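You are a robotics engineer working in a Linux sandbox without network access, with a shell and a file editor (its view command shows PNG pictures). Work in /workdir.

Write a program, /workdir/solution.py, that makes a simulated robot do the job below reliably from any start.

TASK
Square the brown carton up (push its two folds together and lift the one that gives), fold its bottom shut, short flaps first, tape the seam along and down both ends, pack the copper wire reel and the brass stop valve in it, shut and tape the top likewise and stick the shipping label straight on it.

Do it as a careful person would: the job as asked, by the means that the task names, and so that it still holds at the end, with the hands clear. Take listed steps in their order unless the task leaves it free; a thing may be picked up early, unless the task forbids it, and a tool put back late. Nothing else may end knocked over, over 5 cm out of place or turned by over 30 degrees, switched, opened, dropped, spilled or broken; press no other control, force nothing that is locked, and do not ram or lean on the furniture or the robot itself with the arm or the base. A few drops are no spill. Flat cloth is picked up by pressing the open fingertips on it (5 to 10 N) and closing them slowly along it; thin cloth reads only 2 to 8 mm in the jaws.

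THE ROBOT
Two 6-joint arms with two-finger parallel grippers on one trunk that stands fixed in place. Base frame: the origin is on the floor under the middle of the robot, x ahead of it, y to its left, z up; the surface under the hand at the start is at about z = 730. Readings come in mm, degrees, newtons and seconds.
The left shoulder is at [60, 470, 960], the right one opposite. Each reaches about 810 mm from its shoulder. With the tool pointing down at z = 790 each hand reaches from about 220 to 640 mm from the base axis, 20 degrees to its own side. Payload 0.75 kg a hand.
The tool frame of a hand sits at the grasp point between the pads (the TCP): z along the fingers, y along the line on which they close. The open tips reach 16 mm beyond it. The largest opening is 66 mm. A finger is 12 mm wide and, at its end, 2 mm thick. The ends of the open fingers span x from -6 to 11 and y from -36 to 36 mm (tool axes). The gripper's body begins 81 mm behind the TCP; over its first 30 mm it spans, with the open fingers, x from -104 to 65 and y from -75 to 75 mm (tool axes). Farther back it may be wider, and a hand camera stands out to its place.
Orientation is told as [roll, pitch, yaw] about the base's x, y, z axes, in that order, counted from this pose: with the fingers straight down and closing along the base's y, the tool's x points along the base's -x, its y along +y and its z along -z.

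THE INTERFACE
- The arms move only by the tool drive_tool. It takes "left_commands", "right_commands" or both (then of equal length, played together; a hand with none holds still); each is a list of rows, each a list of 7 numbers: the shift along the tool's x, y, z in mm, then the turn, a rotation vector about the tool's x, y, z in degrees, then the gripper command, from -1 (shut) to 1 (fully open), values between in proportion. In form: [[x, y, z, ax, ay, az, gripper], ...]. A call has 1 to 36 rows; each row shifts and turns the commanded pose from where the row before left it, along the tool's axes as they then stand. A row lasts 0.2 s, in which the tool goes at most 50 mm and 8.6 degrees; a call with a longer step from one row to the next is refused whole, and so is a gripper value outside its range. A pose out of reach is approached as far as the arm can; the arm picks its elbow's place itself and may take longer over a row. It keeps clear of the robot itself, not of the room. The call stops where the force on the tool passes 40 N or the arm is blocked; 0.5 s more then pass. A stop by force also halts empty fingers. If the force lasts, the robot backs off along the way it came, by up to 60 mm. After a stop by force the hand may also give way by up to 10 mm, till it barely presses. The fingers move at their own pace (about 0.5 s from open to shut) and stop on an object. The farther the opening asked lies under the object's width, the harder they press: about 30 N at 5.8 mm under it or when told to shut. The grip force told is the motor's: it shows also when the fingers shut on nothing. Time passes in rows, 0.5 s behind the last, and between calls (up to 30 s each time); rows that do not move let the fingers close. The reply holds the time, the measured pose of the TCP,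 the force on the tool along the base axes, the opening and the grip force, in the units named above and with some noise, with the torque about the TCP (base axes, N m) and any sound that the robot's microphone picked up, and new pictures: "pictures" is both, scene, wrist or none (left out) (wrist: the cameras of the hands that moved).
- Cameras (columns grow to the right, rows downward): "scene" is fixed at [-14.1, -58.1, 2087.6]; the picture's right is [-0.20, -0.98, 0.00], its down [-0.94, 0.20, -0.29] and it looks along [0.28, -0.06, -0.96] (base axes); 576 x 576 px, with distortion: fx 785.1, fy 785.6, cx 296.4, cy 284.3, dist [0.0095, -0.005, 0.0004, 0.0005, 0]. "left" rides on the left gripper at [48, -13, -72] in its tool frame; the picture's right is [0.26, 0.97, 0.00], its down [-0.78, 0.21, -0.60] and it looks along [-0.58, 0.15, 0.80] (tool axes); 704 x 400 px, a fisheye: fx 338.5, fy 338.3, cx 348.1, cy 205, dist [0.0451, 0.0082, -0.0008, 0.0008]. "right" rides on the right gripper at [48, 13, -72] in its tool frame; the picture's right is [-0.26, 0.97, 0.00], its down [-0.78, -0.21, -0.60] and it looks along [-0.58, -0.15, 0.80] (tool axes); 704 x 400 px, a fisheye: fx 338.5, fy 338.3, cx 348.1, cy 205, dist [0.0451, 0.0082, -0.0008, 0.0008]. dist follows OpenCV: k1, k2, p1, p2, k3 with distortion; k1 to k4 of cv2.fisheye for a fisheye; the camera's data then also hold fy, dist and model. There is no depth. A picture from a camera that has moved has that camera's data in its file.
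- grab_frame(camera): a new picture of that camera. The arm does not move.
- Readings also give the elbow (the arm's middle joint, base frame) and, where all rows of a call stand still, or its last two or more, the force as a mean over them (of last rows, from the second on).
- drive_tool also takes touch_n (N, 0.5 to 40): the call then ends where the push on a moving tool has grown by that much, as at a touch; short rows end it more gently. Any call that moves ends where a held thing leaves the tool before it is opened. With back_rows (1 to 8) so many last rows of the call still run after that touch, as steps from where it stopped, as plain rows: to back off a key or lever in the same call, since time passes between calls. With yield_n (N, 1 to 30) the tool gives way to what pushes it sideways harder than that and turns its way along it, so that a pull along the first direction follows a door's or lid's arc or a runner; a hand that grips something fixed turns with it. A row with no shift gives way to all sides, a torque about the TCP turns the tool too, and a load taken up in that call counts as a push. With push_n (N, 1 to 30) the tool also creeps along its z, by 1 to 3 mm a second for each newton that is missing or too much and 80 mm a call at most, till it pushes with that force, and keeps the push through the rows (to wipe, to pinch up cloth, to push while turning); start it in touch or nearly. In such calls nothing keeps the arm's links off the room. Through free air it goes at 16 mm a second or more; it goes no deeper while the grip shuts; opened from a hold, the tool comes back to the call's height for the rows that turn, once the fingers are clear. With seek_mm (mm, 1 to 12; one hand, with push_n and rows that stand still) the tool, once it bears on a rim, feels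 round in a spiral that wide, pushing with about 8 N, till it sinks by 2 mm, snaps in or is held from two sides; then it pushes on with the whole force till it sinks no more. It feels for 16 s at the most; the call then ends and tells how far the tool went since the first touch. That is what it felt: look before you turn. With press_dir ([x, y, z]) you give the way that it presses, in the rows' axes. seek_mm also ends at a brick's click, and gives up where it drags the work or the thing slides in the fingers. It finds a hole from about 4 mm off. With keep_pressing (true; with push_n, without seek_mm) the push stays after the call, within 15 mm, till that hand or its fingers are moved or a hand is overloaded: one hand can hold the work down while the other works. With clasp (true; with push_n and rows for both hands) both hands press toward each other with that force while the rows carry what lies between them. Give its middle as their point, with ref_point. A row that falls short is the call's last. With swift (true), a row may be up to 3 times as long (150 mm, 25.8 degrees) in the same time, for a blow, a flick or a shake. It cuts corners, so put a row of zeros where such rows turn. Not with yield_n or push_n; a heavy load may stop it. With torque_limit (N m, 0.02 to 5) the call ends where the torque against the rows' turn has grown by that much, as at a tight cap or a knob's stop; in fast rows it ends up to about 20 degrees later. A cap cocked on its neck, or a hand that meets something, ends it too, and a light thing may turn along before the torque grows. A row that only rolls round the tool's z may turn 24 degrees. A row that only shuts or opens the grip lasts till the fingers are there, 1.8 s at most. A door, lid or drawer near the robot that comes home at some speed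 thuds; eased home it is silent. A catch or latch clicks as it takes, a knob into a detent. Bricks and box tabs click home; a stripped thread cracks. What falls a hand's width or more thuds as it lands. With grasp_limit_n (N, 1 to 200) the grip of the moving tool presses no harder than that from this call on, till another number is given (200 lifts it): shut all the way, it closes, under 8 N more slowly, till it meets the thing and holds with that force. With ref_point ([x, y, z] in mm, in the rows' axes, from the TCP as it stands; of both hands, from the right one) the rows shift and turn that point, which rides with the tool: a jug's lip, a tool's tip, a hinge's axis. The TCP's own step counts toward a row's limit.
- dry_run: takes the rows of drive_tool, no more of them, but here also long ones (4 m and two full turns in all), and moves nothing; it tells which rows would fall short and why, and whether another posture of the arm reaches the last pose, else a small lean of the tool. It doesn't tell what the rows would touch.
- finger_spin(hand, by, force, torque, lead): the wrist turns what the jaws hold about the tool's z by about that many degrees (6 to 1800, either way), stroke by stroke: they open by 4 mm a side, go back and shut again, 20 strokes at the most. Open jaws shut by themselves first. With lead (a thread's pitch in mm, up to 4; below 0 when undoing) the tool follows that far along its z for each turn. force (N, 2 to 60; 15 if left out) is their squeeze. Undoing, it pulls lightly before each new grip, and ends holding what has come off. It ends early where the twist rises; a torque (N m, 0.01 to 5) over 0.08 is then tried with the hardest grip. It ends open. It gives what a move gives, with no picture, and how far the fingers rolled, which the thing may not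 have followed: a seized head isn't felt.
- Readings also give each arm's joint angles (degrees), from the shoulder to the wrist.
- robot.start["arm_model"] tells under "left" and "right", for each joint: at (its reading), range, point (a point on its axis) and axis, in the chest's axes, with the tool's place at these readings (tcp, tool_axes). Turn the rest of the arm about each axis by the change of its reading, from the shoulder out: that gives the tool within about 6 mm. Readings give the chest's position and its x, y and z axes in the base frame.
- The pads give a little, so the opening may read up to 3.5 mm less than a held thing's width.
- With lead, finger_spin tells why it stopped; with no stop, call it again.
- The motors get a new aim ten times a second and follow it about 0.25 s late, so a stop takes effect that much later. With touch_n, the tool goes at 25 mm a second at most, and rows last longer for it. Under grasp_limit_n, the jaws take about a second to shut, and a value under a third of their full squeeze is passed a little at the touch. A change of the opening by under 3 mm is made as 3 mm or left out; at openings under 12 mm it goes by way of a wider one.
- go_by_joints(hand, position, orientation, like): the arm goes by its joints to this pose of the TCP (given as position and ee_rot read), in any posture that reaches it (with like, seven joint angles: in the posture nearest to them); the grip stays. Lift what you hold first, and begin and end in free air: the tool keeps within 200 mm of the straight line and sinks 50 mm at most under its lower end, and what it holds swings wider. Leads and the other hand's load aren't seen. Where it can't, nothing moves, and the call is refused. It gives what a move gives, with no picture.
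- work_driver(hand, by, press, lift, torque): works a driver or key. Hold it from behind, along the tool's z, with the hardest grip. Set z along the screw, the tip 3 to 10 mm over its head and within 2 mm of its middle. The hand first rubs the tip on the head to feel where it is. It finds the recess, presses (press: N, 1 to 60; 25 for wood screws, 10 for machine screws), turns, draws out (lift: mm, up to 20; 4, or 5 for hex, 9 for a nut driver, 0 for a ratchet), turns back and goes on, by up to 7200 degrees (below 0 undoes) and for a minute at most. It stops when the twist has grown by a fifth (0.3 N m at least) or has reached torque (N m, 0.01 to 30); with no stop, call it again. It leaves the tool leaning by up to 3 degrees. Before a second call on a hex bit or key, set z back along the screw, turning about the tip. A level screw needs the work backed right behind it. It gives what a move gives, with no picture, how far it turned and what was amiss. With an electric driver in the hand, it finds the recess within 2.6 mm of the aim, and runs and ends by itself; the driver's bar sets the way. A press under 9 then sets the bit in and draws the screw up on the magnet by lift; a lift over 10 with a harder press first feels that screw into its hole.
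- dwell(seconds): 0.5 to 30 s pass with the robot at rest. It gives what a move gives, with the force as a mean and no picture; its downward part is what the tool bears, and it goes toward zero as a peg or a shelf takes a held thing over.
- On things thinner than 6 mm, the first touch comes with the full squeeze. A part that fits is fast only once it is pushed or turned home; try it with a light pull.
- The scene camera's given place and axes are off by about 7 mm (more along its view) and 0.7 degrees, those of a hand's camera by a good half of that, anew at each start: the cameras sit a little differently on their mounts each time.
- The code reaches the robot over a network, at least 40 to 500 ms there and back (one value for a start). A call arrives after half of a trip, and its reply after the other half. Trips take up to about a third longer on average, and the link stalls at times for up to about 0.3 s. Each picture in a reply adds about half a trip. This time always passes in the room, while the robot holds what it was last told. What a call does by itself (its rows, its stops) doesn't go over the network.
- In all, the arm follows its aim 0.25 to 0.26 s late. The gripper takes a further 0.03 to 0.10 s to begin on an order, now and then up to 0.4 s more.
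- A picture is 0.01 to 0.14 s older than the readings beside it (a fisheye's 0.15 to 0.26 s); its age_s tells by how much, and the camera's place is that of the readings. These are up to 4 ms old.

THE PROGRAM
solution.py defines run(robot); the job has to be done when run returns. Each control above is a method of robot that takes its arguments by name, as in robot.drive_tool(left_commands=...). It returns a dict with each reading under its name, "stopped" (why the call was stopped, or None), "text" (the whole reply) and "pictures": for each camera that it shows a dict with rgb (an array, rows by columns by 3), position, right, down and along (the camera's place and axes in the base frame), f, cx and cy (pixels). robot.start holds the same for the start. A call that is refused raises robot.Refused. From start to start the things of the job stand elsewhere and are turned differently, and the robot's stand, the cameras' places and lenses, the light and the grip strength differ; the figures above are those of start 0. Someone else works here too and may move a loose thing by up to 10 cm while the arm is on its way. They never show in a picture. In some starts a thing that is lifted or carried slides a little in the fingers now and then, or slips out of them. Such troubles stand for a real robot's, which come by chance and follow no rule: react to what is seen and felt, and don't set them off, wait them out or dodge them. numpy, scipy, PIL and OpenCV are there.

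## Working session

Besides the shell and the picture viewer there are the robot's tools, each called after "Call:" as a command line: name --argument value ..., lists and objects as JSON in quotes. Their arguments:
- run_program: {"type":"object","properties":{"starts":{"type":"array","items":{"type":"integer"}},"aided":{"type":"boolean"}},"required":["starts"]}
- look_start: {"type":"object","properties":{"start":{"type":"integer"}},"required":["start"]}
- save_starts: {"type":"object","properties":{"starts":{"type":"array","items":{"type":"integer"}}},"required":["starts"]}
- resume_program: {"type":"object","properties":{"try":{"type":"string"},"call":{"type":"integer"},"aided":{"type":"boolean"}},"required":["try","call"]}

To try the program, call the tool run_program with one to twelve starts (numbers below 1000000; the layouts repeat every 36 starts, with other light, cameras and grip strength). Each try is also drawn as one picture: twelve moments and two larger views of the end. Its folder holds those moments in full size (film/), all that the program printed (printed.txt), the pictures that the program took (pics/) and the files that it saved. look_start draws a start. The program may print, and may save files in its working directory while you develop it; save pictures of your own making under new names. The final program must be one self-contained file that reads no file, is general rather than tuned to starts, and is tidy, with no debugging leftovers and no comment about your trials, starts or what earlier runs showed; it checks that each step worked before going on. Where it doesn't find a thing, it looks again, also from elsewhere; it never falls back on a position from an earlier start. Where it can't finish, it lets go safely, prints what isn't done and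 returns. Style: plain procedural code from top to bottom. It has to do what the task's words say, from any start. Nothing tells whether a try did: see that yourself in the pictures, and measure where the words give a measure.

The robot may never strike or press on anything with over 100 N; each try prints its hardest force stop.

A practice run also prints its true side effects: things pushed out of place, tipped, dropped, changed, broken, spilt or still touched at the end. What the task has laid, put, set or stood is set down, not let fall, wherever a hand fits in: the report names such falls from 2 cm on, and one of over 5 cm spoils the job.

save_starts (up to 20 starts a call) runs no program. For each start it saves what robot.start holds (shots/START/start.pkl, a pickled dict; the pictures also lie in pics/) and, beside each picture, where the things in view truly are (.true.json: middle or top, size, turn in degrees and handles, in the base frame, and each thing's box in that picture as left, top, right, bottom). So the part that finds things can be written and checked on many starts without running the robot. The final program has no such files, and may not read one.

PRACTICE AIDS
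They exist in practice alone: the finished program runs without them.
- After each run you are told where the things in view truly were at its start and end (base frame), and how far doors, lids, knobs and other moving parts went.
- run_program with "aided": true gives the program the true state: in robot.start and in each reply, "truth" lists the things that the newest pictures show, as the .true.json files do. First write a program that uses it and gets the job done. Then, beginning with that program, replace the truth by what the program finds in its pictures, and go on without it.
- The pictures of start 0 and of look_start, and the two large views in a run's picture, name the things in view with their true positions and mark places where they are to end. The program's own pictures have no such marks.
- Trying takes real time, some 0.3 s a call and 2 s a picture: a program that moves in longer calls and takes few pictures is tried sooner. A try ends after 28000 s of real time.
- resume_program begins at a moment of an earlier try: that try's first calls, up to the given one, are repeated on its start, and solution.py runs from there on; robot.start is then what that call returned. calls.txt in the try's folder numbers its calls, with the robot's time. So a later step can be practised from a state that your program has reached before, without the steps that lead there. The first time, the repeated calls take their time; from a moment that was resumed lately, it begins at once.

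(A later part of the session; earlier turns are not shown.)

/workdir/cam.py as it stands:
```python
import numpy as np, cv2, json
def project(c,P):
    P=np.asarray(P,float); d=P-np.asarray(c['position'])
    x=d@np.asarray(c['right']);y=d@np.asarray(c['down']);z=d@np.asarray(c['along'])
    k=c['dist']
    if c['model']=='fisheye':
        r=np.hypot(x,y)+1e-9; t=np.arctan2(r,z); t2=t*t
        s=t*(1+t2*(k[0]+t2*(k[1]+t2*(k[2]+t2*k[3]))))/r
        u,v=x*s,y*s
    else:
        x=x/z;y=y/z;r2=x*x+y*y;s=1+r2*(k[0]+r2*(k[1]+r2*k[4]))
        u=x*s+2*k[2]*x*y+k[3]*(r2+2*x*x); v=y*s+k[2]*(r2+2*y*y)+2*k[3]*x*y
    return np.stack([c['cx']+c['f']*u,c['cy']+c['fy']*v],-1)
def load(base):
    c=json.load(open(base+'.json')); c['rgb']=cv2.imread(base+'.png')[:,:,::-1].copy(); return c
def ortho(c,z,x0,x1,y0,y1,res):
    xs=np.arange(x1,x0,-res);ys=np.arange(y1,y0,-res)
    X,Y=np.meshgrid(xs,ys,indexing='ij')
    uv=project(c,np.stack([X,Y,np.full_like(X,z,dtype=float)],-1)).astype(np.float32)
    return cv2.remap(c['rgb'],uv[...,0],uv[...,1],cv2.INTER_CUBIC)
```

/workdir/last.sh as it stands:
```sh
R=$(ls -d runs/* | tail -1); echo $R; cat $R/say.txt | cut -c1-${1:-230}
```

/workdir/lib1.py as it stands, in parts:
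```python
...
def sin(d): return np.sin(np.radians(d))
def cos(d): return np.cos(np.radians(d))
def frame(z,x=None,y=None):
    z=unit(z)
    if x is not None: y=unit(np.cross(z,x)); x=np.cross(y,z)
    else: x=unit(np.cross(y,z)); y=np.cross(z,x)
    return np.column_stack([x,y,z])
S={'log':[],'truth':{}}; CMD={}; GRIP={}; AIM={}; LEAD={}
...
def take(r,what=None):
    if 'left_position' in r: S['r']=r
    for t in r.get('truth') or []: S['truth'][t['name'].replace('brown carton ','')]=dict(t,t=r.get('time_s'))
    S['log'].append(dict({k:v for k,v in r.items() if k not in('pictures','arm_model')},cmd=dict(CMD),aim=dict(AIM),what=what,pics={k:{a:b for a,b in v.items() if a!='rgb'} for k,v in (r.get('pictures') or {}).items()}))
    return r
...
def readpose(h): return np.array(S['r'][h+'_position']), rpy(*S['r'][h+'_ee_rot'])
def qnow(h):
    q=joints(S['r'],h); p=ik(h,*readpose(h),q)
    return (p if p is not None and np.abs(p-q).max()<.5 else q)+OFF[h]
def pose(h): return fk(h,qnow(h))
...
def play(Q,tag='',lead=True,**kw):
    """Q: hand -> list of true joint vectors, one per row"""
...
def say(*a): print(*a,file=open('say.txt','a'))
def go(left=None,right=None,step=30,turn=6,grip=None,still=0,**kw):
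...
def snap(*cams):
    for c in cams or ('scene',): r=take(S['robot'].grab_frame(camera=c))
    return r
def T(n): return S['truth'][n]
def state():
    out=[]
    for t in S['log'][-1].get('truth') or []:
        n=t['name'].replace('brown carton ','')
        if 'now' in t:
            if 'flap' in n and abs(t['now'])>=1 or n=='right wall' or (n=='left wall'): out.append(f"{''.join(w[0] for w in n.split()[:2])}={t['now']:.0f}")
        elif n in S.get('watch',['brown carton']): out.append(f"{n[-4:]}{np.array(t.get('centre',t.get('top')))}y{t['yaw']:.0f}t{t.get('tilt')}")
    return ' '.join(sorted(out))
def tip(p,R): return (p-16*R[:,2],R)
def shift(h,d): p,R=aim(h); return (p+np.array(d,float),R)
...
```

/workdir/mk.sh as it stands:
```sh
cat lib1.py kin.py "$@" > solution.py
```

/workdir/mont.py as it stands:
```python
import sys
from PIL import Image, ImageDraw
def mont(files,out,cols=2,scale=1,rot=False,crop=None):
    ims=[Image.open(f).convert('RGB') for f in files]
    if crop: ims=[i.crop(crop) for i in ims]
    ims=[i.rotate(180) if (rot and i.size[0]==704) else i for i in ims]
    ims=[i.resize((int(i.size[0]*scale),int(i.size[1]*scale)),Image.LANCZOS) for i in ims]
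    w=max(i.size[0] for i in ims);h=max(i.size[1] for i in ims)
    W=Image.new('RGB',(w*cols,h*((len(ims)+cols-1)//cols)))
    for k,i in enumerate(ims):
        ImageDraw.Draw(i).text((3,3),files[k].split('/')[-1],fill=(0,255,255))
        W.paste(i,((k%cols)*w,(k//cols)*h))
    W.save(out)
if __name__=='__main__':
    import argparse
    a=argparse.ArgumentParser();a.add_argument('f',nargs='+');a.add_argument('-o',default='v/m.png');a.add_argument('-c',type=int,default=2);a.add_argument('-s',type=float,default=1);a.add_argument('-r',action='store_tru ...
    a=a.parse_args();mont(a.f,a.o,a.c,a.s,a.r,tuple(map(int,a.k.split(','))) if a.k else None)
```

Call:
run_program --starts '[1]'

```text
start 1: the program ran to its end; ended at 25 s after 14 calls; force stops 0; side effects: none; picture: runs/007_start1/film.png
truly, at the start (base frame, mm): brown carton middle [470.0, 20.0, 732.0], turned -90.0 degrees; copper wire reel middle [317.0, 237.0, 749.0], turned 128.0 degrees; brown carton inside top [425.0, 20.0, 808.0], turned -90.0 degrees; brass stop valve middle [433.0, 316.0, 750.0], turned -51.0 degrees; shipping label middle [565.0, 255.0, 805.0], turned -90.0 degrees; brown carton front bottom flap middle [381.0, 20.0, 732.0], turned to 0.0 degrees (shut 90.0, open 0.0); brown carton left bottom flap middle [385.0, 55.0, 738.0], turned to 0.0 degrees (shut 90.0, open 0.0); brown carton back bottom flap middle [381.0, -130.0, 741.0], turned to 0.0 degrees (shut 90.0, open 0.0); brown carton left wall middle [470.0, 55.0, 738.0], turned to 2.0 degrees (shut 90.0, open 0.0); brown carton back wall middle [470.0, -130.0, 741.0], turned to 178.0 degrees (shut 90.0, open 0.0); terminal block middle [407.0, 433.0, 748.0], turned -90.0 degrees; terminal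 cover middle [531.0, 436.0, 751.0], turned -90.0 degrees; brown carton left top flap middle [555.0, 55.0, 738.0], turned to 0.0 degrees (shut 90.0, open 0.0); brown carton front top flap middle [559.0, 20.0, 732.0], turned to 0.0 degrees (shut 90.0, open 0.0); shaft cap middle [469.0, 475.0, 746.0], turned -90.0 degrees; label feeder middle [591.0, 255.0, 767.0], turned -90.0 degrees
truly, at the end (base frame, mm): copper wire reel middle [317.0, 237.0, 749.0], turned 128.0 degrees; brown carton inside top [425.0, 20.0, 808.0], turned -90.0 degrees; brass stop valve middle [433.0, 316.0, 750.0], turned -51.0 degrees; shipping label middle [565.0, 255.0, 805.0], turned -90.0 degrees; brown carton back bottom flap middle [381.0, -130.0, 741.0], turned to 0.0 degrees (shut 90.0, open 0.0); brown carton back wall middle [470.0, -130.0, 741.0], turned to 178.0 degrees (shut 90.0, open 0.0); brown carton front bottom flap middle [381.0, 20.0, 732.0], turned to 0.0 degrees (shut 90.0, open 0.0); brown carton left bottom flap middle [385.0, 55.0, 738.0], turned to 0.0 degrees (shut 90.0, open 0.0); brown carton back top flap middle [559.0, -130.0, 741.0], turned to 0.0 degrees (shut 90.0, open 0.0); brown carton left wall middle [470.0, 55.0, 738.0], turned to 2.0 degrees (shut 90.0, open 0.0); brown carton front top flap middle [559.0, 20.0, 732.0], turned to 0.0 degrees (shut 90.0, open 0.0); brown carton left top flap middle [555.0, 55.0, 738.0], turned to 0.0 degrees (shut 90.0, open 0.0); label feeder middle [591.0, 255.0, 767.0], turned -90.0 degrees; red tape gun middle [494.0, -358.0, 759.0], turned 5.0 degrees; terminal block middle [407.0, 433.0, 748.0], turned -90.0 degrees; terminal cover middle [531.0, 436.0, 751.0], turned -90.0 degrees
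truly, parts that move: brown carton front bottom flap turns from 90 (shut) to 0 (open) degrees: 0 at the start, 0 to 0 on the way, 0 at the end; brown carton left bottom flap turns from 90 (shut) to 0 (open) degrees: 0 at the start, 0 to 0 on the way, 0 at the end; brown carton back bottom flap turns from 90 (shut) to 0 (open) degrees: 0 at the start, 0 to 0 on the way, 0 at the end; brown carton left wall turns from 90 (shut) to 0 (open) degrees: 2 at the start, 2 to 2 on the way, 2 at the end; brown carton back wall turns from 90 (shut) to 0 (open) degrees: 178 at the start, 178 to 178 on the way, 178 at the end; brown carton left top flap turns from 90 (shut) to 0 (open) degrees: 0 at the start, 0 to 0 on the way, 0 at the end; brown carton front top flap turns from 90 (shut) to 0 (open) degrees: 0 at the start, 0 to 0 on the way, 0 at the end; brown carton back top flap turns from 90 (shut) to 0 (open) degrees: 0 at the start, 0 to 0 on the way, 0 at the end
```

```bash
cd /workdir; sh last.sh 150; cat > dv.py <<'E'
exec(open('lib1.py').read()); exec(open('kin.py').read())
import cv2,glob,json,sys
from cam import *
MOUNT={'left':np.array([2.78,-.14,-2.18,-.26,.28,.04]),'right':np.array([-2.32,.18,1.3,.2,0,-.04]),'scene':np.array([0.41,-5.74,2.11,-0.02,-0.01,-0.09])}
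def lastrun(): return sorted(glob.glob('runs/*'))[-1]
def views(run):
    L=pickle.load(open(run+'/log.pkl','rb'));V=[]
    for f in sorted(glob.glob(run+'/pics/*.png')):
        c=load(f[:-4]);h=c['name']=f.split('_')[-1][:-4];c['file']=f
        for i,r in enumerate(L):
            if 'left_position' in r: last=r
            p=r['pics'].get(h)
            if p is not None and np.allclose(p['position'],c['position'],atol=.06) and p['age_s']==c['age_s']: c['r']=last;c['i']=i;c['truth']=r.get('truth')
        if 'r' not in c: continue
        S['r']=c['r'];c['poses']={k:pose(k) for k in HANDS}
        A=np.column_stack([c['right'],c['down'],c['along']]);m=MOUNT[h];D=Rot.from_rotvec(m[3:],degrees=True).as_matrix()
        if h=='scene': c['position']=c['position']+m[:3];A=D@A
        else:
            p,R=readpose(h);p2,R2=pose(h);c['position']=p2+R2@(R.T@(c['position']-p)+m[:3]);A=R2@D@R.T@A
        c['right'],c['down'],c['along']=A.T;V.append(c)
    return V
def plane(c,o,a,b,ra,rb,res=.5,grid=20):
    A,B=np.meshgrid(np.arange(*ra,res),np.arange(*rb,res));uv=project(c,o+A[...,None]*a+B[...,None]*b).astype(np.float32)
    im=cv2.remap(c['rgb'],uv[...,0],uv[...,1],cv2.INTER_CUBIC).copy()
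    if grid:
        for i in range(ra[0]//grid*grid,ra[1],grid):
            for j in range(rb[0]//grid*grid,rb[1],grid): cv2.circle(im,(int((i-ra[0])/res),int((j-rb[0])/res)),2 if i%100==0 and j%100==0 else 1,(255,0,0) if i==0 or j==0 else (0,255,255),-1)
    return im
def sheet(tiles,cols,out='v/m.png'):
    h=max(t.shape[0] for t in tiles);w=max(t.shape[1] for t in tiles);W=np.zeros((h*((len(tiles)+cols-1)//cols),w*cols,3),np.uint8)
    for k,t in enumerate(tiles): W[k//cols*h:k//cols*h+t.shape[0],k%cols*w:k%cols*w+t.shape[1]]=t
    cv2.imwrite(out,W[:,:,::-1])
E
cat > t.py <<'E'
from dv import *
V=[c for c in views(lastrun()) if c['i']>0];tiles=[]
for c in V:
    p,R=c['poses']['right'];k=0 if abs(R[0,0])>.9 else 1
    im=plane(c,p,R[:,k],R[:,2],(-130,130),(-260,30),.55);tiles.append((255*(im/255)**.6).astype(np.uint8))
sheet(tiles,3)
E
python3 t.py
```

```text
runs/007_start1
0 [  22.    3.  102.   56.   63. -105.]
#1 1.6  |r [ 400. -150. 1000.] e[ 3. -3. -5.] F[7. 7. 1.] w66  
#2 6.1  |l [ 401.  173. 1057.] e[-0. -0. -2.] F[ 7. -2. -0.] w66  
#3 7.8  |r [ 400. -100. 1000.] e[-4.  1. -2.] F[-5. -7. -3.] w66  
#5 11.7  |r [ 400. -100. 1000.] e[-1.  3. -2.] F[3. 4. 3.] w66  
#7 17.7  |r [ 400. -100. 1000.] e[ 0.  2. -1.] F[1. 2. 3.] w66  
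#9 19.8  |r [ 400. -100. 1000.] e[ 0.  2. -1.] F[1. 2. 1.] w0  
#11 22.5  |r [ 400. -100. 1000.] e[-1.  1. -4.] F[-4. -3. -2.] w0  
#13 25.2  |r [ 400. -100. 1000.] e[-1.  1. -3.] F[-0.  1. -0.] w0  
```

View /workdir/v/m.png

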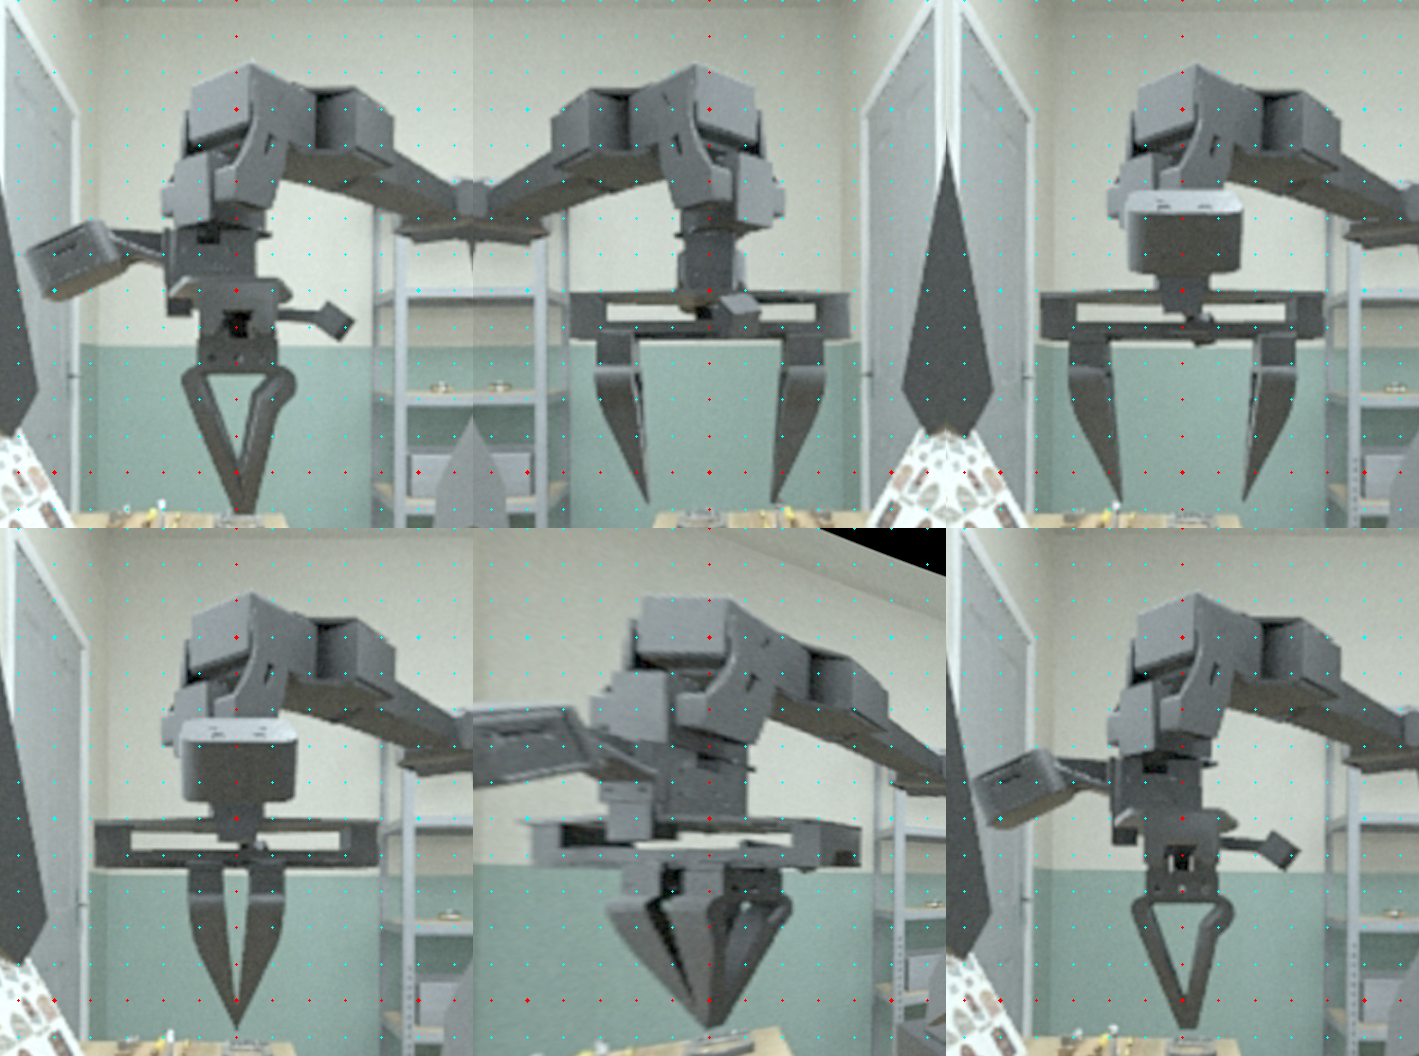

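```bash
cd /workdir
cat > e4.py <<'E'
def main(robot):
    t=T('brown carton'); a=t['yaw']; u=np.array([cos(a),sin(a),0]); v=np.cross(Z,u)
    c=np.array([*t['centre'][:2],TABLE]); A=c-110*u; B=c+110*u+3*Z; C=c+260*u
    RL=frame(u*sin(15)-Z*cos(15),x=-u); RR=frame(-u*sin(22)-Z*cos(22),x=-v)
    out=lambda p,R:(p-R@[2,33,16],R)
    go(tip(A-20*u+100*Z,RL),out(C+14*u+100*Z,RR),grip={'left':0.5,'right':1.},pictures='both')
    go(tip(A-20*u+30*Z,RL),out(C+14*u+30*Z,RR),step=20)
    for z in (10,5,0,-4): go(tip(A-20*u+z*Z,RL),out(C+14*u+z*Z,RR),step=5)
    go(left=shift('left',12*u),step=5,pictures='both')
    for i in range(5):
        go(right=shift('right',-6*u),step=4,pictures='wrist' if i==4 else None)
    for i in range(5):
        go(right=shift('right',-1*u+6*Z),step=4)
    snap('scene','left','right')
    for a in range(20,121,10):
        d=u*cos(a)+Z*sin(a); n=u*sin(a)-Z*cos(a); tl=min(20+a*.5,60)
        go(right=out(B+138*d+5*n,frame(-u*sin(tl)-Z*cos(tl),x=-v)),step=8,pictures='both' if a%30==0 else None)
    go(right=shift('right',120*u),step=10,pictures='both')
    take(robot.dwell(seconds=5));say(state())
E
sh mk.sh e4.py
```

```text
(no output)
```

Call:
run_program --starts '[1]' --aided true

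```text
start 1: the program ran to its end; ended at 51 s after 33 calls; force stops 5, the hardest at 47 N; side effects: none; picture: runs/008_start1/film.png
truly, at the start (base frame, mm): brown carton middle [470.0, 20.0, 732.0], turned -90.0 degrees; copper wire reel middle [317.0, 237.0, 749.0], turned 128.0 degrees; brown carton inside top [425.0, 20.0, 808.0], turned -90.0 degrees; brass stop valve middle [433.0, 316.0, 750.0], turned -51.0 degrees; shipping label middle [565.0, 255.0, 805.0], turned -90.0 degrees; brown carton front bottom flap middle [381.0, 20.0, 732.0], turned to 0.0 degrees (shut 90.0, open 0.0); brown carton left bottom flap middle [385.0, 55.0, 738.0], turned to 0.0 degrees (shut 90.0, open 0.0); brown carton back bottom flap middle [381.0, -130.0, 741.0], turned to 0.0 degrees (shut 90.0, open 0.0); brown carton left wall middle [470.0, 55.0, 738.0], turned to 2.0 degrees (shut 90.0, open 0.0); brown carton back wall middle [470.0, -130.0, 741.0], turned to 178.0 degrees (shut 90.0, open 0.0); terminal block middle [407.0, 433.0, 748.0], turned -90.0 degrees; terminal cover middle [531.0, 436.0, 751.0], turned -90.0 degrees; brown carton left top flap middle [555.0, 55.0, 738.0], turned to 0.0 degrees (shut 90.0, open 0.0); brown carton front top flap middle [559.0, 20.0, 732.0], turned to 0.0 degrees (shut 90.0, open 0.0); shaft cap middle [469.0, 475.0, 746.0], turned -90.0 degrees; label feeder middle [591.0, 255.0, 767.0], turned -90.0 degrees
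truly, at the end (base frame, mm): brown carton middle [470.0, 20.0, 732.0], turned -90.0 degrees; copper wire reel middle [317.0, 237.0, 749.0], turned 128.0 degrees; brown carton inside top [425.0, 20.0, 808.0], turned -90.0 degrees; brass stop valve middle [433.0, 316.0, 750.0], turned -51.0 degrees; shipping label middle [565.0, 255.0, 805.0], turned -90.0 degrees; brown carton left wall middle [470.0, 55.0, 738.0], turned to 2.0 degrees (shut 90.0, open 0.0); brown carton back wall middle [470.0, -130.0, 741.0], turned to 178.0 degrees (shut 90.0, open 0.0); brown carton left top flap middle [555.0, 55.0, 738.0], turned to 0.0 degrees (shut 90.0, open 0.0); brown carton left bottom flap middle [385.0, 55.0, 738.0], turned to 0.0 degrees (shut 90.0, open 0.0); brown carton back bottom flap middle [381.0, -130.0, 741.0], turned to 0.0 degrees (shut 90.0, open 0.0); brown carton back top flap middle [559.0, -130.0, 741.0], turned to 0.0 degrees (shut 90.0, open 0.0); brown carton front top flap middle [559.0, 20.0, 732.0], turned to 0.0 degrees (shut 90.0, open 0.0); brown carton front bottom flap middle [381.0, 20.0, 732.0], turned to 0.0 degrees (shut 90.0, open 0.0); label feeder middle [591.0, 255.0, 767.0], turned -90.0 degrees; red tape gun middle [519.0, -355.0, 759.0], turned 0.0 degrees; terminal block middle [407.0, 433.0, 748.0], turned -90.0 degrees
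truly, parts that move: brown carton front bottom flap turns from 90 (shut) to 0 (open) degrees: 0 at the start, 0 to 0 on the way, 0 at the end; brown carton left bottom flap turns from 90 (shut) to 0 (open) degrees: 0 at the start, 0 to 0 on the way, 0 at the end; brown carton back bottom flap turns from 90 (shut) to 0 (open) degrees: 0 at the start, 0 to 0 on the way, 0 at the end; brown carton left wall turns from 90 (shut) to 0 (open) degrees: 2 at the start, 2 to 2 on the way, 2 at the end; brown carton back wall turns from 90 (shut) to 0 (open) degrees: 178 at the start, 178 to 178 on the way, 178 at the end; brown carton left top flap turns from 90 (shut) to 0 (open) degrees: 0 at the start, 0 to 0 on the way, 0 at the end; brown carton front top flap turns from 90 (shut) to 0 (open) degrees: 0 at the start, 0 to 0 on the way, 0 at the end; brown carton right wall turns from 90 (shut) to 0 (open) degrees: 2 at the start, 2 to 2 on the way, 2 at the end
```

```bash
cd /workdir; sh last.sh; R=$(ls -d runs/* | tail -1); python3 mont.py -c 4 -s 0.6 -r $(ls $R/pics/*.png | tail -n +7 | grep -v left | tail -12)
```

```text
runs/008_start1
#1 3.9  |l [470. 154. 845.] e[-2. -1. -2.] F[-6.  5.  2.] w50 |r [ 472. -291.  832.] e[-2.  1. -1.] F[-6. -2.  0.] w66  lw=2 rton[470.  20. 732.]y-90t0 rw=2
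#2 5.8  |l [470. 154. 775.] e[-4. -1. -1.] F[ 4. -2. -3.] w50 |r [ 472. -291.  762.] e[ 9. 11. 34.] F[ 1. -0. -1.] w66 stopped in row 4 (right hand): the force on the tool passed its limit at 40 N (the readings are from after the 
#3 9.2  |l [470. 154. 755.] e[2. 0. 8.] F[-2.  1.  0.] w50 |r [ 472. -291.  742.] e[ 2.  1. 18.] F[-2.  1.  5.] w66 stopped in row 12 (right hand): the force on the tool passed its limit at 40 N (the readings are from after the st
#4 10.8  |l [470. 154. 750.] e[-1. -0.  1.] F[ 1. -1. -1.] w50 |r [ 472. -291.  737.] e[ 2.  1. 23.] F[ 0. -1.  4.] w66 stopped in row 5 (right hand): the force on the tool passed its limit at 45 N (the readings are from after the
#5 12.4  |l [470. 154. 745.] e[ 1. -1.  6.] F[ 3. -2.  0.] w50 |r [ 472. -291.  732.] e[ 2.  1. 28.] F[ 1. -0.  5.] w66 stopped in row 5 (right hand): the force on the tool passed its limit at 46 N (the readings are from after the
#6 14.0  |l [470. 154. 741.] e[ 1. -1.  8.] F[0. 1. 6.] w51 |r [ 472. -291.  728.] e[ 3.  1. 32.] F[-1. -1.  5.] w66 stopped in row 5 (right hand): the force on the tool passed its limit at 47 N (the readings are from after the st
#7 15.3  |l [471. 141. 750.] e[2. 4. 0.] F[-6.  6.  4.] w50  lw=2 rton[470.  20. 732.]y-90t0 rw=2
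#8 16.5  |r [ 475. -284.  760.] e[0. 1. 1.] F[-6. -2.  3.] w66  lw=2 rton[470.  20. 732.]y-90t0 rw=2
#9 17.6  |r [ 475. -278.  760.] e[ 1. -4.  0.] F[-7. -4.  7.] w66  lw=2 rton[470.  20. 732.]y-90t0 rw=2
#10 18.6  |r [ 475. -272.  760.] e[ 2. -8.  0.] F[-8. -5.  8.] w66  lw=2 rton[470.  20. 732.]y-90t0 rw=2
#11 19.7  |r [ 475. -266.  760.] e[  3. -12.   0.] F[-9. -8. 11.] w66  lw=2 rton[470.  20. 732.]y-90t0 rw=2
#12 20.7  |r [ 475. -260.  760.] e[  5. -14.  -0.] F[-8. -8.  9.] w66  lw=2 rton[470.  20. 732.]y-90t0 rw=2
#13 21.9  |r [ 475. -259.  766.] e[-3.  2. -5.] F[ 1.  1. -4.] w66  lw=2 rton[470.  20. 732.]y-90t0 rw=2
#14 22.9  |r [ 475. -258.  772.] e[-2.  1. -4.] F[ 1.  0. -5.] w66  lw=2 rton[470.  20. 732.]y-90t0 rw=2
#15 24.0  |r [ 475. -257.  778.] e[-2.  0. -4.] F[ 2.  0. -4.] w66  lw=2 rton[470.  20. 732.]y-90t0 rw=2
#16 25.1  |r [ 475. -256.  784.] e[-2.  1. -5.] F[ 0. -0. -4.] w66  lw=2 rton[470.  20. 732.]y-90t0 rw=2
#17 26.1  |r [ 475. -255.  790.] e[-3.  1. -5.] F[ 0.  1. -4.] w66  lw=2 rton[470.  20. 732.]y-90t0 rw=2
#21 28.1  |r [ 472. -258.  773.] e[-0. -2. -2.] F[1. 1. 1.] w66  lw=2 rton[470.  20. 732.]y-90t0 rw=2
#22 29.3  |r [ 472. -248.  792.] e[-3. -2. -5.] F[ 3.  2. -4.] w66  lw=2 rton[470.  20. 732.]y-90t0 rw=2
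#23 30.8  |r [ 472. -234.  809.] e[-3. -3. -5.] F[ 4.  1. -4.] w66  lw=2 rton[470.  20. 732.]y-90t0 rw=2
#24 32.0  |r [ 472. -217.  823.] e[-3.  1. -5.] F[ 0. -0. -4.] w66  lw=2 rton[470.  20. 732.]y-90t0 rw=2
#25 33.3  |r [ 472. -197.  835.] e[-1.  2. -0.] F[-2. -1.  1.] w66  lw=2 rton[470.  20. 732.]y-90t0
#26 34.9  |r [ 472. -174.  843.] e[-4.  1. -2.] F[-5. -2.  2.] w66  lw=2 rton[470.  20. 732.]y-90t0
#27 36.4  |r [ 472. -149.  847.] e[-4.  0. -3.] F[-5. -2.  3.] w66  lw=2 rton[470.  20. 732.]y-90t0
#28 37.8  |r [ 472. -125.  850.] e[-4.  0. -2.] F[-5. -3.  2.] w66  lw=2 rton[470.  20. 732.]y-90t0
#29 39.5  |r [ 472. -101.  849.] e[-5.  0. -4.] F[-5. -3.  3.] w66  lw=2 rton[470.  20. 732.]y-90t0
#30 40.9  |r [472. -78. 844.] e[-4.  0. -3.] F[-5. -3.  2.] w66  lw=2 rton[470.  20. 732.]y-90t0
#31 42.4  |r [472. -56. 834.] e[-3. -1. -4.] F[-5. -3.  2.] w66  lw=2 rton[470.  20. 732.]y-90t0
#32 45.6  |r [ 472. -176.  834.] e[-2. -4. -6.] F[ 6.  2. -5.] w66  lw=2 rton[470.  20. 732.]y-90t0
lw=2 rton[470.  20. 732.]y-90t0
```

View /workdir/v/m.png

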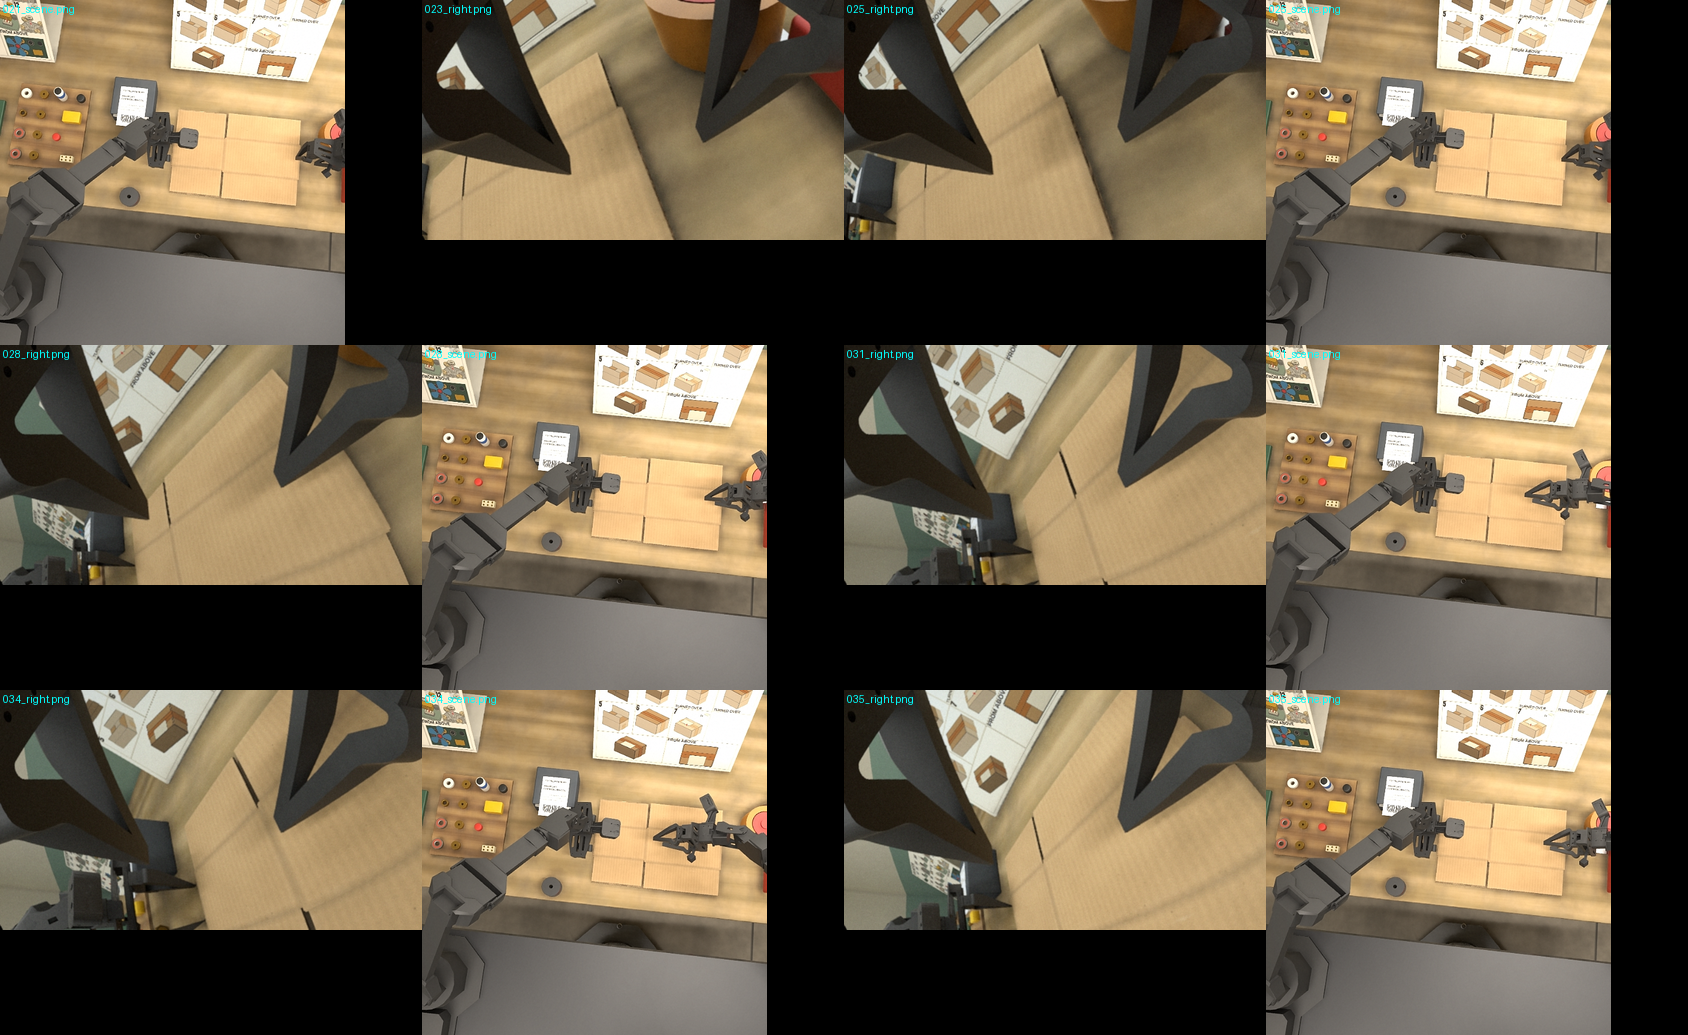

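```bash
cd /workdir; sed -i 's/R@\[2,33,16\]/R@[2,-33,16]/' e4.py; sed -i 's/r\[.stopped.\] or ..,state/(r["stopped"] or "")[:70],state/' lib1.py; sh mk.sh e4.py
```

```text
(no output)
```

Call:
run_program --starts '[1]' --aided true

```text
start 1: the program ran to its end; ended at 50 s after 33 calls; force stops 0; side effects: carton right is still touched; carton label feed is still touched; picture: runs/009_start1/film.png
truly, at the start (base frame, mm): brown carton middle [470.0, 20.0, 732.0], turned -90.0 degrees; copper wire reel middle [317.0, 237.0, 749.0], turned 128.0 degrees; brown carton inside top [425.0, 20.0, 808.0], turned -90.0 degrees; brass stop valve middle [433.0, 316.0, 750.0], turned -51.0 degrees; shipping label middle [565.0, 255.0, 805.0], turned -90.0 degrees; brown carton front bottom flap middle [381.0, 20.0, 732.0], turned to 0.0 degrees (shut 90.0, open 0.0); brown carton left bottom flap middle [385.0, 55.0, 738.0], turned to 0.0 degrees (shut 90.0, open 0.0); brown carton back bottom flap middle [381.0, -130.0, 741.0], turned to 0.0 degrees (shut 90.0, open 0.0); brown carton left wall middle [470.0, 55.0, 738.0], turned to 2.0 degrees (shut 90.0, open 0.0); brown carton back wall middle [470.0, -130.0, 741.0], turned to 178.0 degrees (shut 90.0, open 0.0); terminal block middle [407.0, 433.0, 748.0], turned -90.0 degrees; terminal cover middle [531.0, 436.0, 751.0], turned -90.0 degrees; brown carton left top flap middle [555.0, 55.0, 738.0], turned to 0.0 degrees (shut 90.0, open 0.0); brown carton front top flap middle [559.0, 20.0, 732.0], turned to 0.0 degrees (shut 90.0, open 0.0); shaft cap middle [469.0, 475.0, 746.0], turned -90.0 degrees; label feeder middle [591.0, 255.0, 767.0], turned -90.0 degrees
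truly, at the end (base frame, mm): brown carton middle [502.0, -19.0, 775.0], turned -87.0 degrees; copper wire reel middle [317.0, 237.0, 749.0], turned 128.0 degrees; brown carton inside top [456.0, 9.0, 845.0], turned -87.0 degrees; brass stop valve middle [433.0, 316.0, 750.0], turned -51.0 degrees; shipping label middle [565.0, 256.0, 805.0], turned -90.0 degrees; brown carton right wall middle [512.0, -188.0, 850.0], turned to 2.0 degrees (shut 90.0, open 0.0); brown carton back wall middle [510.0, -153.0, 842.0], turned to 178.0 degrees (shut 90.0, open 0.0); brown carton right top flap middle [596.0, -183.0, 850.0], turned to -0.0 degrees (shut 90.0, open 0.0); brown carton back top flap middle [598.0, -148.0, 842.0], turned to 0.0 degrees (shut 90.0, open 0.0); brown carton back bottom flap middle [421.0, -158.0, 842.0], turned to 0.0 degrees (shut 90.0, open 0.0); label feeder middle [591.0, 256.0, 767.0], turned -90.0 degrees; brown carton left wall middle [500.0, 16.0, 767.0], turned to 2.0 degrees (shut 90.0, open 0.0); brown carton left bottom flap middle [415.0, 11.0, 767.0], turned to 0.0 degrees (shut 90.0, open 0.0); brown carton left top flap middle [585.0, 21.0, 767.0], turned to 0.0 degrees (shut 90.0, open 0.0); red tape gun middle [494.0, -358.0, 759.0], turned 5.0 degrees; brown carton front bottom flap middle [413.0, -24.0, 775.0], turned to 0.1 degrees (shut 90.0, open 0.0)
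truly, parts that move: brown carton front bottom flap turns from 90 (shut) to 0 (open) degrees: 0 at the start, 0 to 0.1 on the way, 0.1 at the end; brown carton left bottom flap turns from 90 (shut) to 0 (open) degrees: 0 at the start, 0 to 0 on the way, 0 at the end; brown carton back bottom flap turns from 90 (shut) to 0 (open) degrees: 0 at the start, 0 to 0 on the way, 0 at the end; brown carton left wall turns from 90 (shut) to 0 (open) degrees: 2 at the start, 2 to 2 on the way, 2 at the end; brown carton back wall turns from 90 (shut) to 0 (open) degrees: 178 at the start, 178 to 178 on the way, 178 at the end; brown carton left top flap turns from 90 (shut) to 0 (open) degrees: 0 at the start, 0 to 0 on the way, 0 at the end; brown carton front top flap turns from 90 (shut) to 0 (open) degrees: 0 at the start, 0 to 0 on the way, 0 at the end; brown carton right bottom flap turns from 90 (shut) to 0 (open) degrees: -0 at the start, -0 to -0 on the way, -0 at the end
```

```bash
cd /workdir; sh last.sh | tail -n +6; R=$(ls -d runs/* | tail -1); python3 mont.py -c 3 -s 0.8 -k 120,80,576,400 $(ls $R/pics/*scene.png | tail -6)
```

```text
#5 9.3  |l [470. 154. 745.] e[-3.  0.  4.] F[-12.  10.  16.] w49 |r [ 472. -229.  757.] e[-2. -0.  3.] F[-7. -4. 13.] w66  lw=2 rton[470.  20. 732.]y-90t0
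#6 10.2  |l [470. 154. 741.] e[-2.  0.  8.] F[-18.  14.  24.] w48 |r [ 472. -229.  753.] e[-2. -0.  6.] F[-12.  -6.  22.] w66  lw=2 rton[470.  20. 732.]y-90t0
#7 11.5  |l [470. 142. 741.] e[5. 8. 8.] F[-16.  14.  21.] w48  lw=2 rton[470.  20. 732.]y-90t0
#8 12.7  |r [ 472. -223.  753.] e[ 0. -5.  7.] F[-17. -13.  24.] w66  lw=2 rton[470.  20. 732.]y-90t0
#9 13.8  |r [ 472. -217.  753.] e[  1. -10.   6.] F[-18. -16.  24.] w66  lw=2 rton[470.  20. 732.]y-90t0
#10 14.8  |r [ 472. -211.  753.] e[  3. -14.   6.] F[-18. -15.  26.] w66  lw=2 rton[470.  20. 732.]y-90t0
#11 15.9  |r [ 472. -205.  753.] e[  5. -18.   6.] F[-17. -16.  25.] w66  lw=2 rton[470.  20. 732.]y-90t0
#12 17.0  |r [ 472. -199.  753.] e[  8. -20.   6.] F[-15. -16.  21.] w66  lw=2 rton[470.  20. 732.]y-90t0
#13 18.2  |r [ 472. -198.  759.] e[ 0. -2.  1.] F[ 0. -2. -1.] w66  lw=2 rton[470.  34. 732.]y-91t0
#14 19.2  |r [ 472. -197.  765.] e[-0. -3. -5.] F[ 3. -1. -5.] w66  lw=2 rton[469.  34. 732.]y-91t0
#15 20.3  |r [ 472. -196.  771.] e[-0. -4. -6.] F[ 3. -2. -5.] w66  lw=2 rton[469.  34. 733.]y-91t1
#16 21.4  |r [ 472. -195.  777.] e[-0. -5. -7.] F[ 1. -2. -5.] w66  lw=2 rton[469.  34. 735.]y-92t2
#17 22.4  |r [ 472. -194.  783.] e[-0. -6. -8.] F[-0. -4. -6.] w66  lw=2 rton[469.  34. 736.]y-91t2
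#21 24.4  |r [ 472. -201.  806.] e[-1. -1. -6.] F[ 6.  2. -4.] w66  lw=2 rton[469.  35. 743.]y-92t6
#22 25.9  |r [ 472. -194.  830.] e[-0. -5. -5.] F[ 6.  1. -4.] w66  lw=2 rton[470.  35. 750.]y-91t10 rw=2
#23 27.4  |r [ 472. -184.  851.] e[ 0. -5. -6.] F[ 5.  1. -4.] w66  lw=2 rton[470.  37. 758.]y-91t14 rw=2
#24 28.6  |r [ 472. -171.  870.] e[ 1. -4. -5.] F[ 1.  0. -4.] w66  lw=2 rton[471.  38. 765.]y-91t18 rw=2
#25 29.9  |r [ 472. -154.  886.] e[-1.  2. -4.] F[ 0. -1. -4.] w66  lw=2 rton[471.  40. 772.]y-91t22 rw=2
#26 31.3  |r [ 472. -136.  897.] e[-2.  2.  0.] F[-4. -1.  3.] w66  lw=2 rton[471.  43. 777.]y-91t25 rw=2
#27 32.5  |r [ 472. -116.  905.] e[-2.  1. -2.] F[-5. -3.  1.] w66  lw=2 rton[472.  44. 782.]y-90t27 rw=2
#28 34.0  |r [472. -92. 908.] e[ 6. -8. -0.] F[-7. -8.  3.] w66  lw=2 rton[474.  47. 786.]y-89t30
#29 35.6  |r [472. -68. 906.] e[ 27. -32.   3.] F[ -7. -19.  10.] w66  lw=2 rton[480.  47. 786.]y-86t30
#30 37.5  |r [472. -45. 901.] e[ 54. -57.  12.] F[ 0. -1. -0.] w66 stopped in row 4 (right hand): the arm was blocked (hand on something  lw=2 rton[487.  46. 787.]y-82t30
#31 40.8  |r [472. -23. 892.] e[ 64. -68.  11.] F[ 3.  1. -1.] w66 stopped in row 13 (right hand): the arm was blocked (hand on something lw=2 rton[498.  60. 782.]y-83t28
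#32 44.2  |r [ 536. -211.  903.] e[-3.  0. -5.] F[ 7.  2. -5.] w66  lw=2 rton[503. -19. 775.]y-87t23 rw=2
lw=2 rton[502. -19. 775.]y-87t23 rw=2
```

View /workdir/v/m.png

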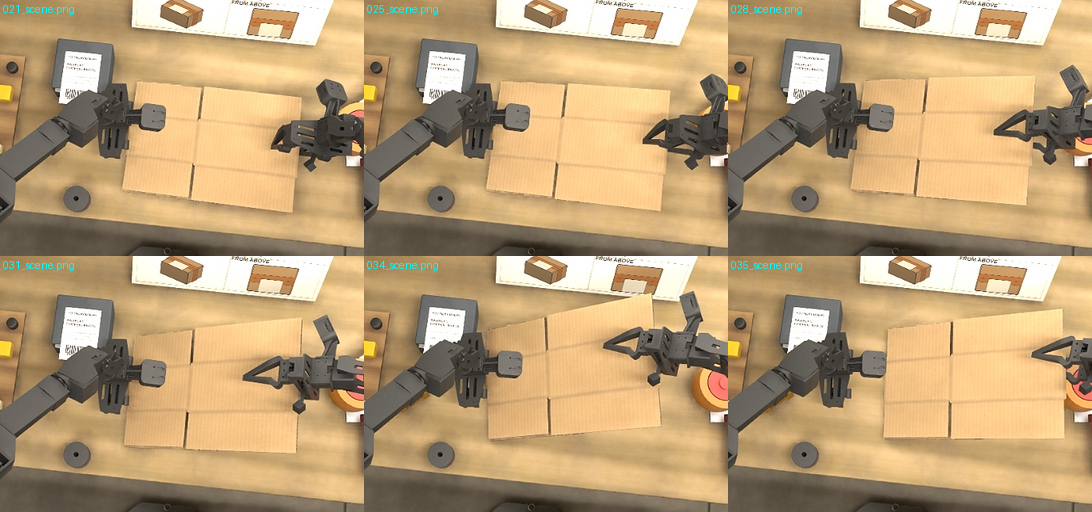

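```bash
cd /workdir
cat > e4.py <<'E'
def settle(h,n=2):
    for i in range(n):
        LEAD[h]=LEAD[h]+np.clip(AIM[h]-qnow(h),-.6,.6); play({h:[AIM[h]]},lead=False,tag='settle')
def main(robot):
    RL=frame(-Y*sin(22)-Z*cos(22),x=-X); RR=frame(Y*sin(22)-Z*cos(22),x=-X)
    oR=lambda p:(p-RR@[2,-33,16],RR); oL=lambda p:(p-RL@[2,33,16],RL)
    first=True
    for zA,zC in ((3,8),(1,8),(5,9),(3,11),(3,6)):
        t=T('brown carton'); a=t['yaw']; u=np.array([cos(a),sin(a),0]); v=np.cross(Z,u)
        c=np.array([*t['centre'][:2],TABLE])-10*v; A=c-110*u; C=c+260*u
        if first: go(oL(A-10*u+100*Z),oR(C+10*u+100*Z),grip={'left':1,'right':1.},pictures='both');first=False
        go(oL(A-8*u+30*Z),oR(C+8*u+30*Z),step=20)
        go(oL(A-5*u+zA*Z),oR(C+5*u+zC*Z),step=6);settle('left',1);settle('right',1)
        go(oL(A+3*u+zA*Z),oR(C-3*u+zC*Z),step=3,tag=f'--{zA} {zC}')
        go(oL(A+10*u+zA*Z),oR(C-10*u+zC*Z),step=3)
        go(oL(A+14*u+zA*Z),oR(C-14*u+(zC+12)*Z),step=3)
        go(oL(A+20*u+zA*Z),oR(C-20*u+(zC+24)*Z),step=3,pictures='wrist')
        if T('left wall')['now']>4: break
        go(oL(A+5*u+zA*Z),oR(C-5*u+zC*Z),step=6)
E
sh mk.sh e4.py
```

```text
(no output)
```

Call:
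run_program --starts '[1]' --aided true

```text
start 1: the program ran to its end; ended at 65 s after 46 calls; force stops 0; side effects: carton is still touched; carton right is still touched; picture: runs/010_start1/film.png
truly, at the start (base frame, mm): brown carton middle [470.0, 20.0, 732.0], turned -90.0 degrees; copper wire reel middle [317.0, 237.0, 749.0], turned 128.0 degrees; brown carton inside top [425.0, 20.0, 808.0], turned -90.0 degrees; brass stop valve middle [433.0, 316.0, 750.0], turned -51.0 degrees; shipping label middle [565.0, 255.0, 805.0], turned -90.0 degrees; brown carton front bottom flap middle [381.0, 20.0, 732.0], turned to 0.0 degrees (shut 90.0, open 0.0); brown carton left bottom flap middle [385.0, 55.0, 738.0], turned to 0.0 degrees (shut 90.0, open 0.0); brown carton back bottom flap middle [381.0, -130.0, 741.0], turned to 0.0 degrees (shut 90.0, open 0.0); brown carton left wall middle [470.0, 55.0, 738.0], turned to 2.0 degrees (shut 90.0, open 0.0); brown carton back wall middle [470.0, -130.0, 741.0], turned to 178.0 degrees (shut 90.0, open 0.0); terminal block middle [407.0, 433.0, 748.0], turned -90.0 degrees; terminal cover middle [531.0, 436.0, 751.0], turned -90.0 degrees; brown carton left top flap middle [555.0, 55.0, 738.0], turned to 0.0 degrees (shut 90.0, open 0.0); brown carton front top flap middle [559.0, 20.0, 732.0], turned to 0.0 degrees (shut 90.0, open 0.0); shaft cap middle [469.0, 475.0, 746.0], turned -90.0 degrees; label feeder middle [591.0, 255.0, 767.0], turned -90.0 degrees
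truly, at the end (base frame, mm): brown carton middle [491.0, 32.0, 732.0], turned -92.0 degrees; copper wire reel middle [317.0, 237.0, 749.0], turned 128.0 degrees; brown carton inside top [446.0, 34.0, 809.0], turned -92.0 degrees; shipping label middle [565.0, 255.0, 805.0], turned -90.0 degrees; brown carton left wall middle [492.0, 67.0, 739.0], turned to 2.0 degrees (shut 90.0, open 0.0); brown carton back wall middle [484.0, -118.0, 742.0], turned to 178.0 degrees (shut 90.0, open 0.0); brown carton left bottom flap middle [408.0, 70.0, 738.0], turned to 0.0 degrees (shut 90.0, open 0.0); brown carton left top flap middle [577.0, 63.0, 738.0], turned to 0.0 degrees (shut 90.0, open 0.0); brown carton back bottom flap middle [396.0, -114.0, 742.0], turned to 0.0 degrees (shut 90.0, open 0.0); brown carton front bottom flap middle [402.0, 35.0, 732.0], turned to 0.0 degrees (shut 90.0, open 0.0); brown carton front top flap middle [580.0, 28.0, 732.0], turned to 0.0 degrees (shut 90.0, open 0.0); brown carton back top flap middle [573.0, -122.0, 742.0], turned to 0.0 degrees (shut 90.0, open 0.0); red tape gun middle [494.0, -358.0, 759.0], turned 5.0 degrees; label feeder middle [591.0, 255.0, 767.0], turned -90.0 degrees; speed knob middle [593.0, 420.0, 748.0], turned -90.0 degrees; terminal cover middle [531.0, 436.0, 751.0], turned -90.0 degrees
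truly, parts that move: brown carton front bottom flap turns from 90 (shut) to 0 (open) degrees: 0 at the start, 0 to 0 on the way, 0 at the end; brown carton left bottom flap turns from 90 (shut) to 0 (open) degrees: 0 at the start, 0 to 0 on the way, 0 at the end; brown carton back bottom flap turns from 90 (shut) to 0 (open) degrees: 0 at the start, 0 to 0 on the way, 0 at the end; brown carton left wall turns from 90 (shut) to 0 (open) degrees: 2 at the start, 2 to 2 on the way, 2 at the end; brown carton back wall turns from 90 (shut) to 0 (open) degrees: 178 at the start, 178 to 178 on the way, 178 at the end; brown carton left top flap turns from 90 (shut) to 0 (open) degrees: 0 at the start, 0 to 0 on the way, 0 at the end; brown carton front top flap turns from 90 (shut) to 0 (open) degrees: 0 at the start, 0 to 0 on the way, 0 at the end; brown carton back top flap turns from 90 (shut) to 0 (open) degrees: 0 at the start, 0 to 0 on the way, 0 at the end
```

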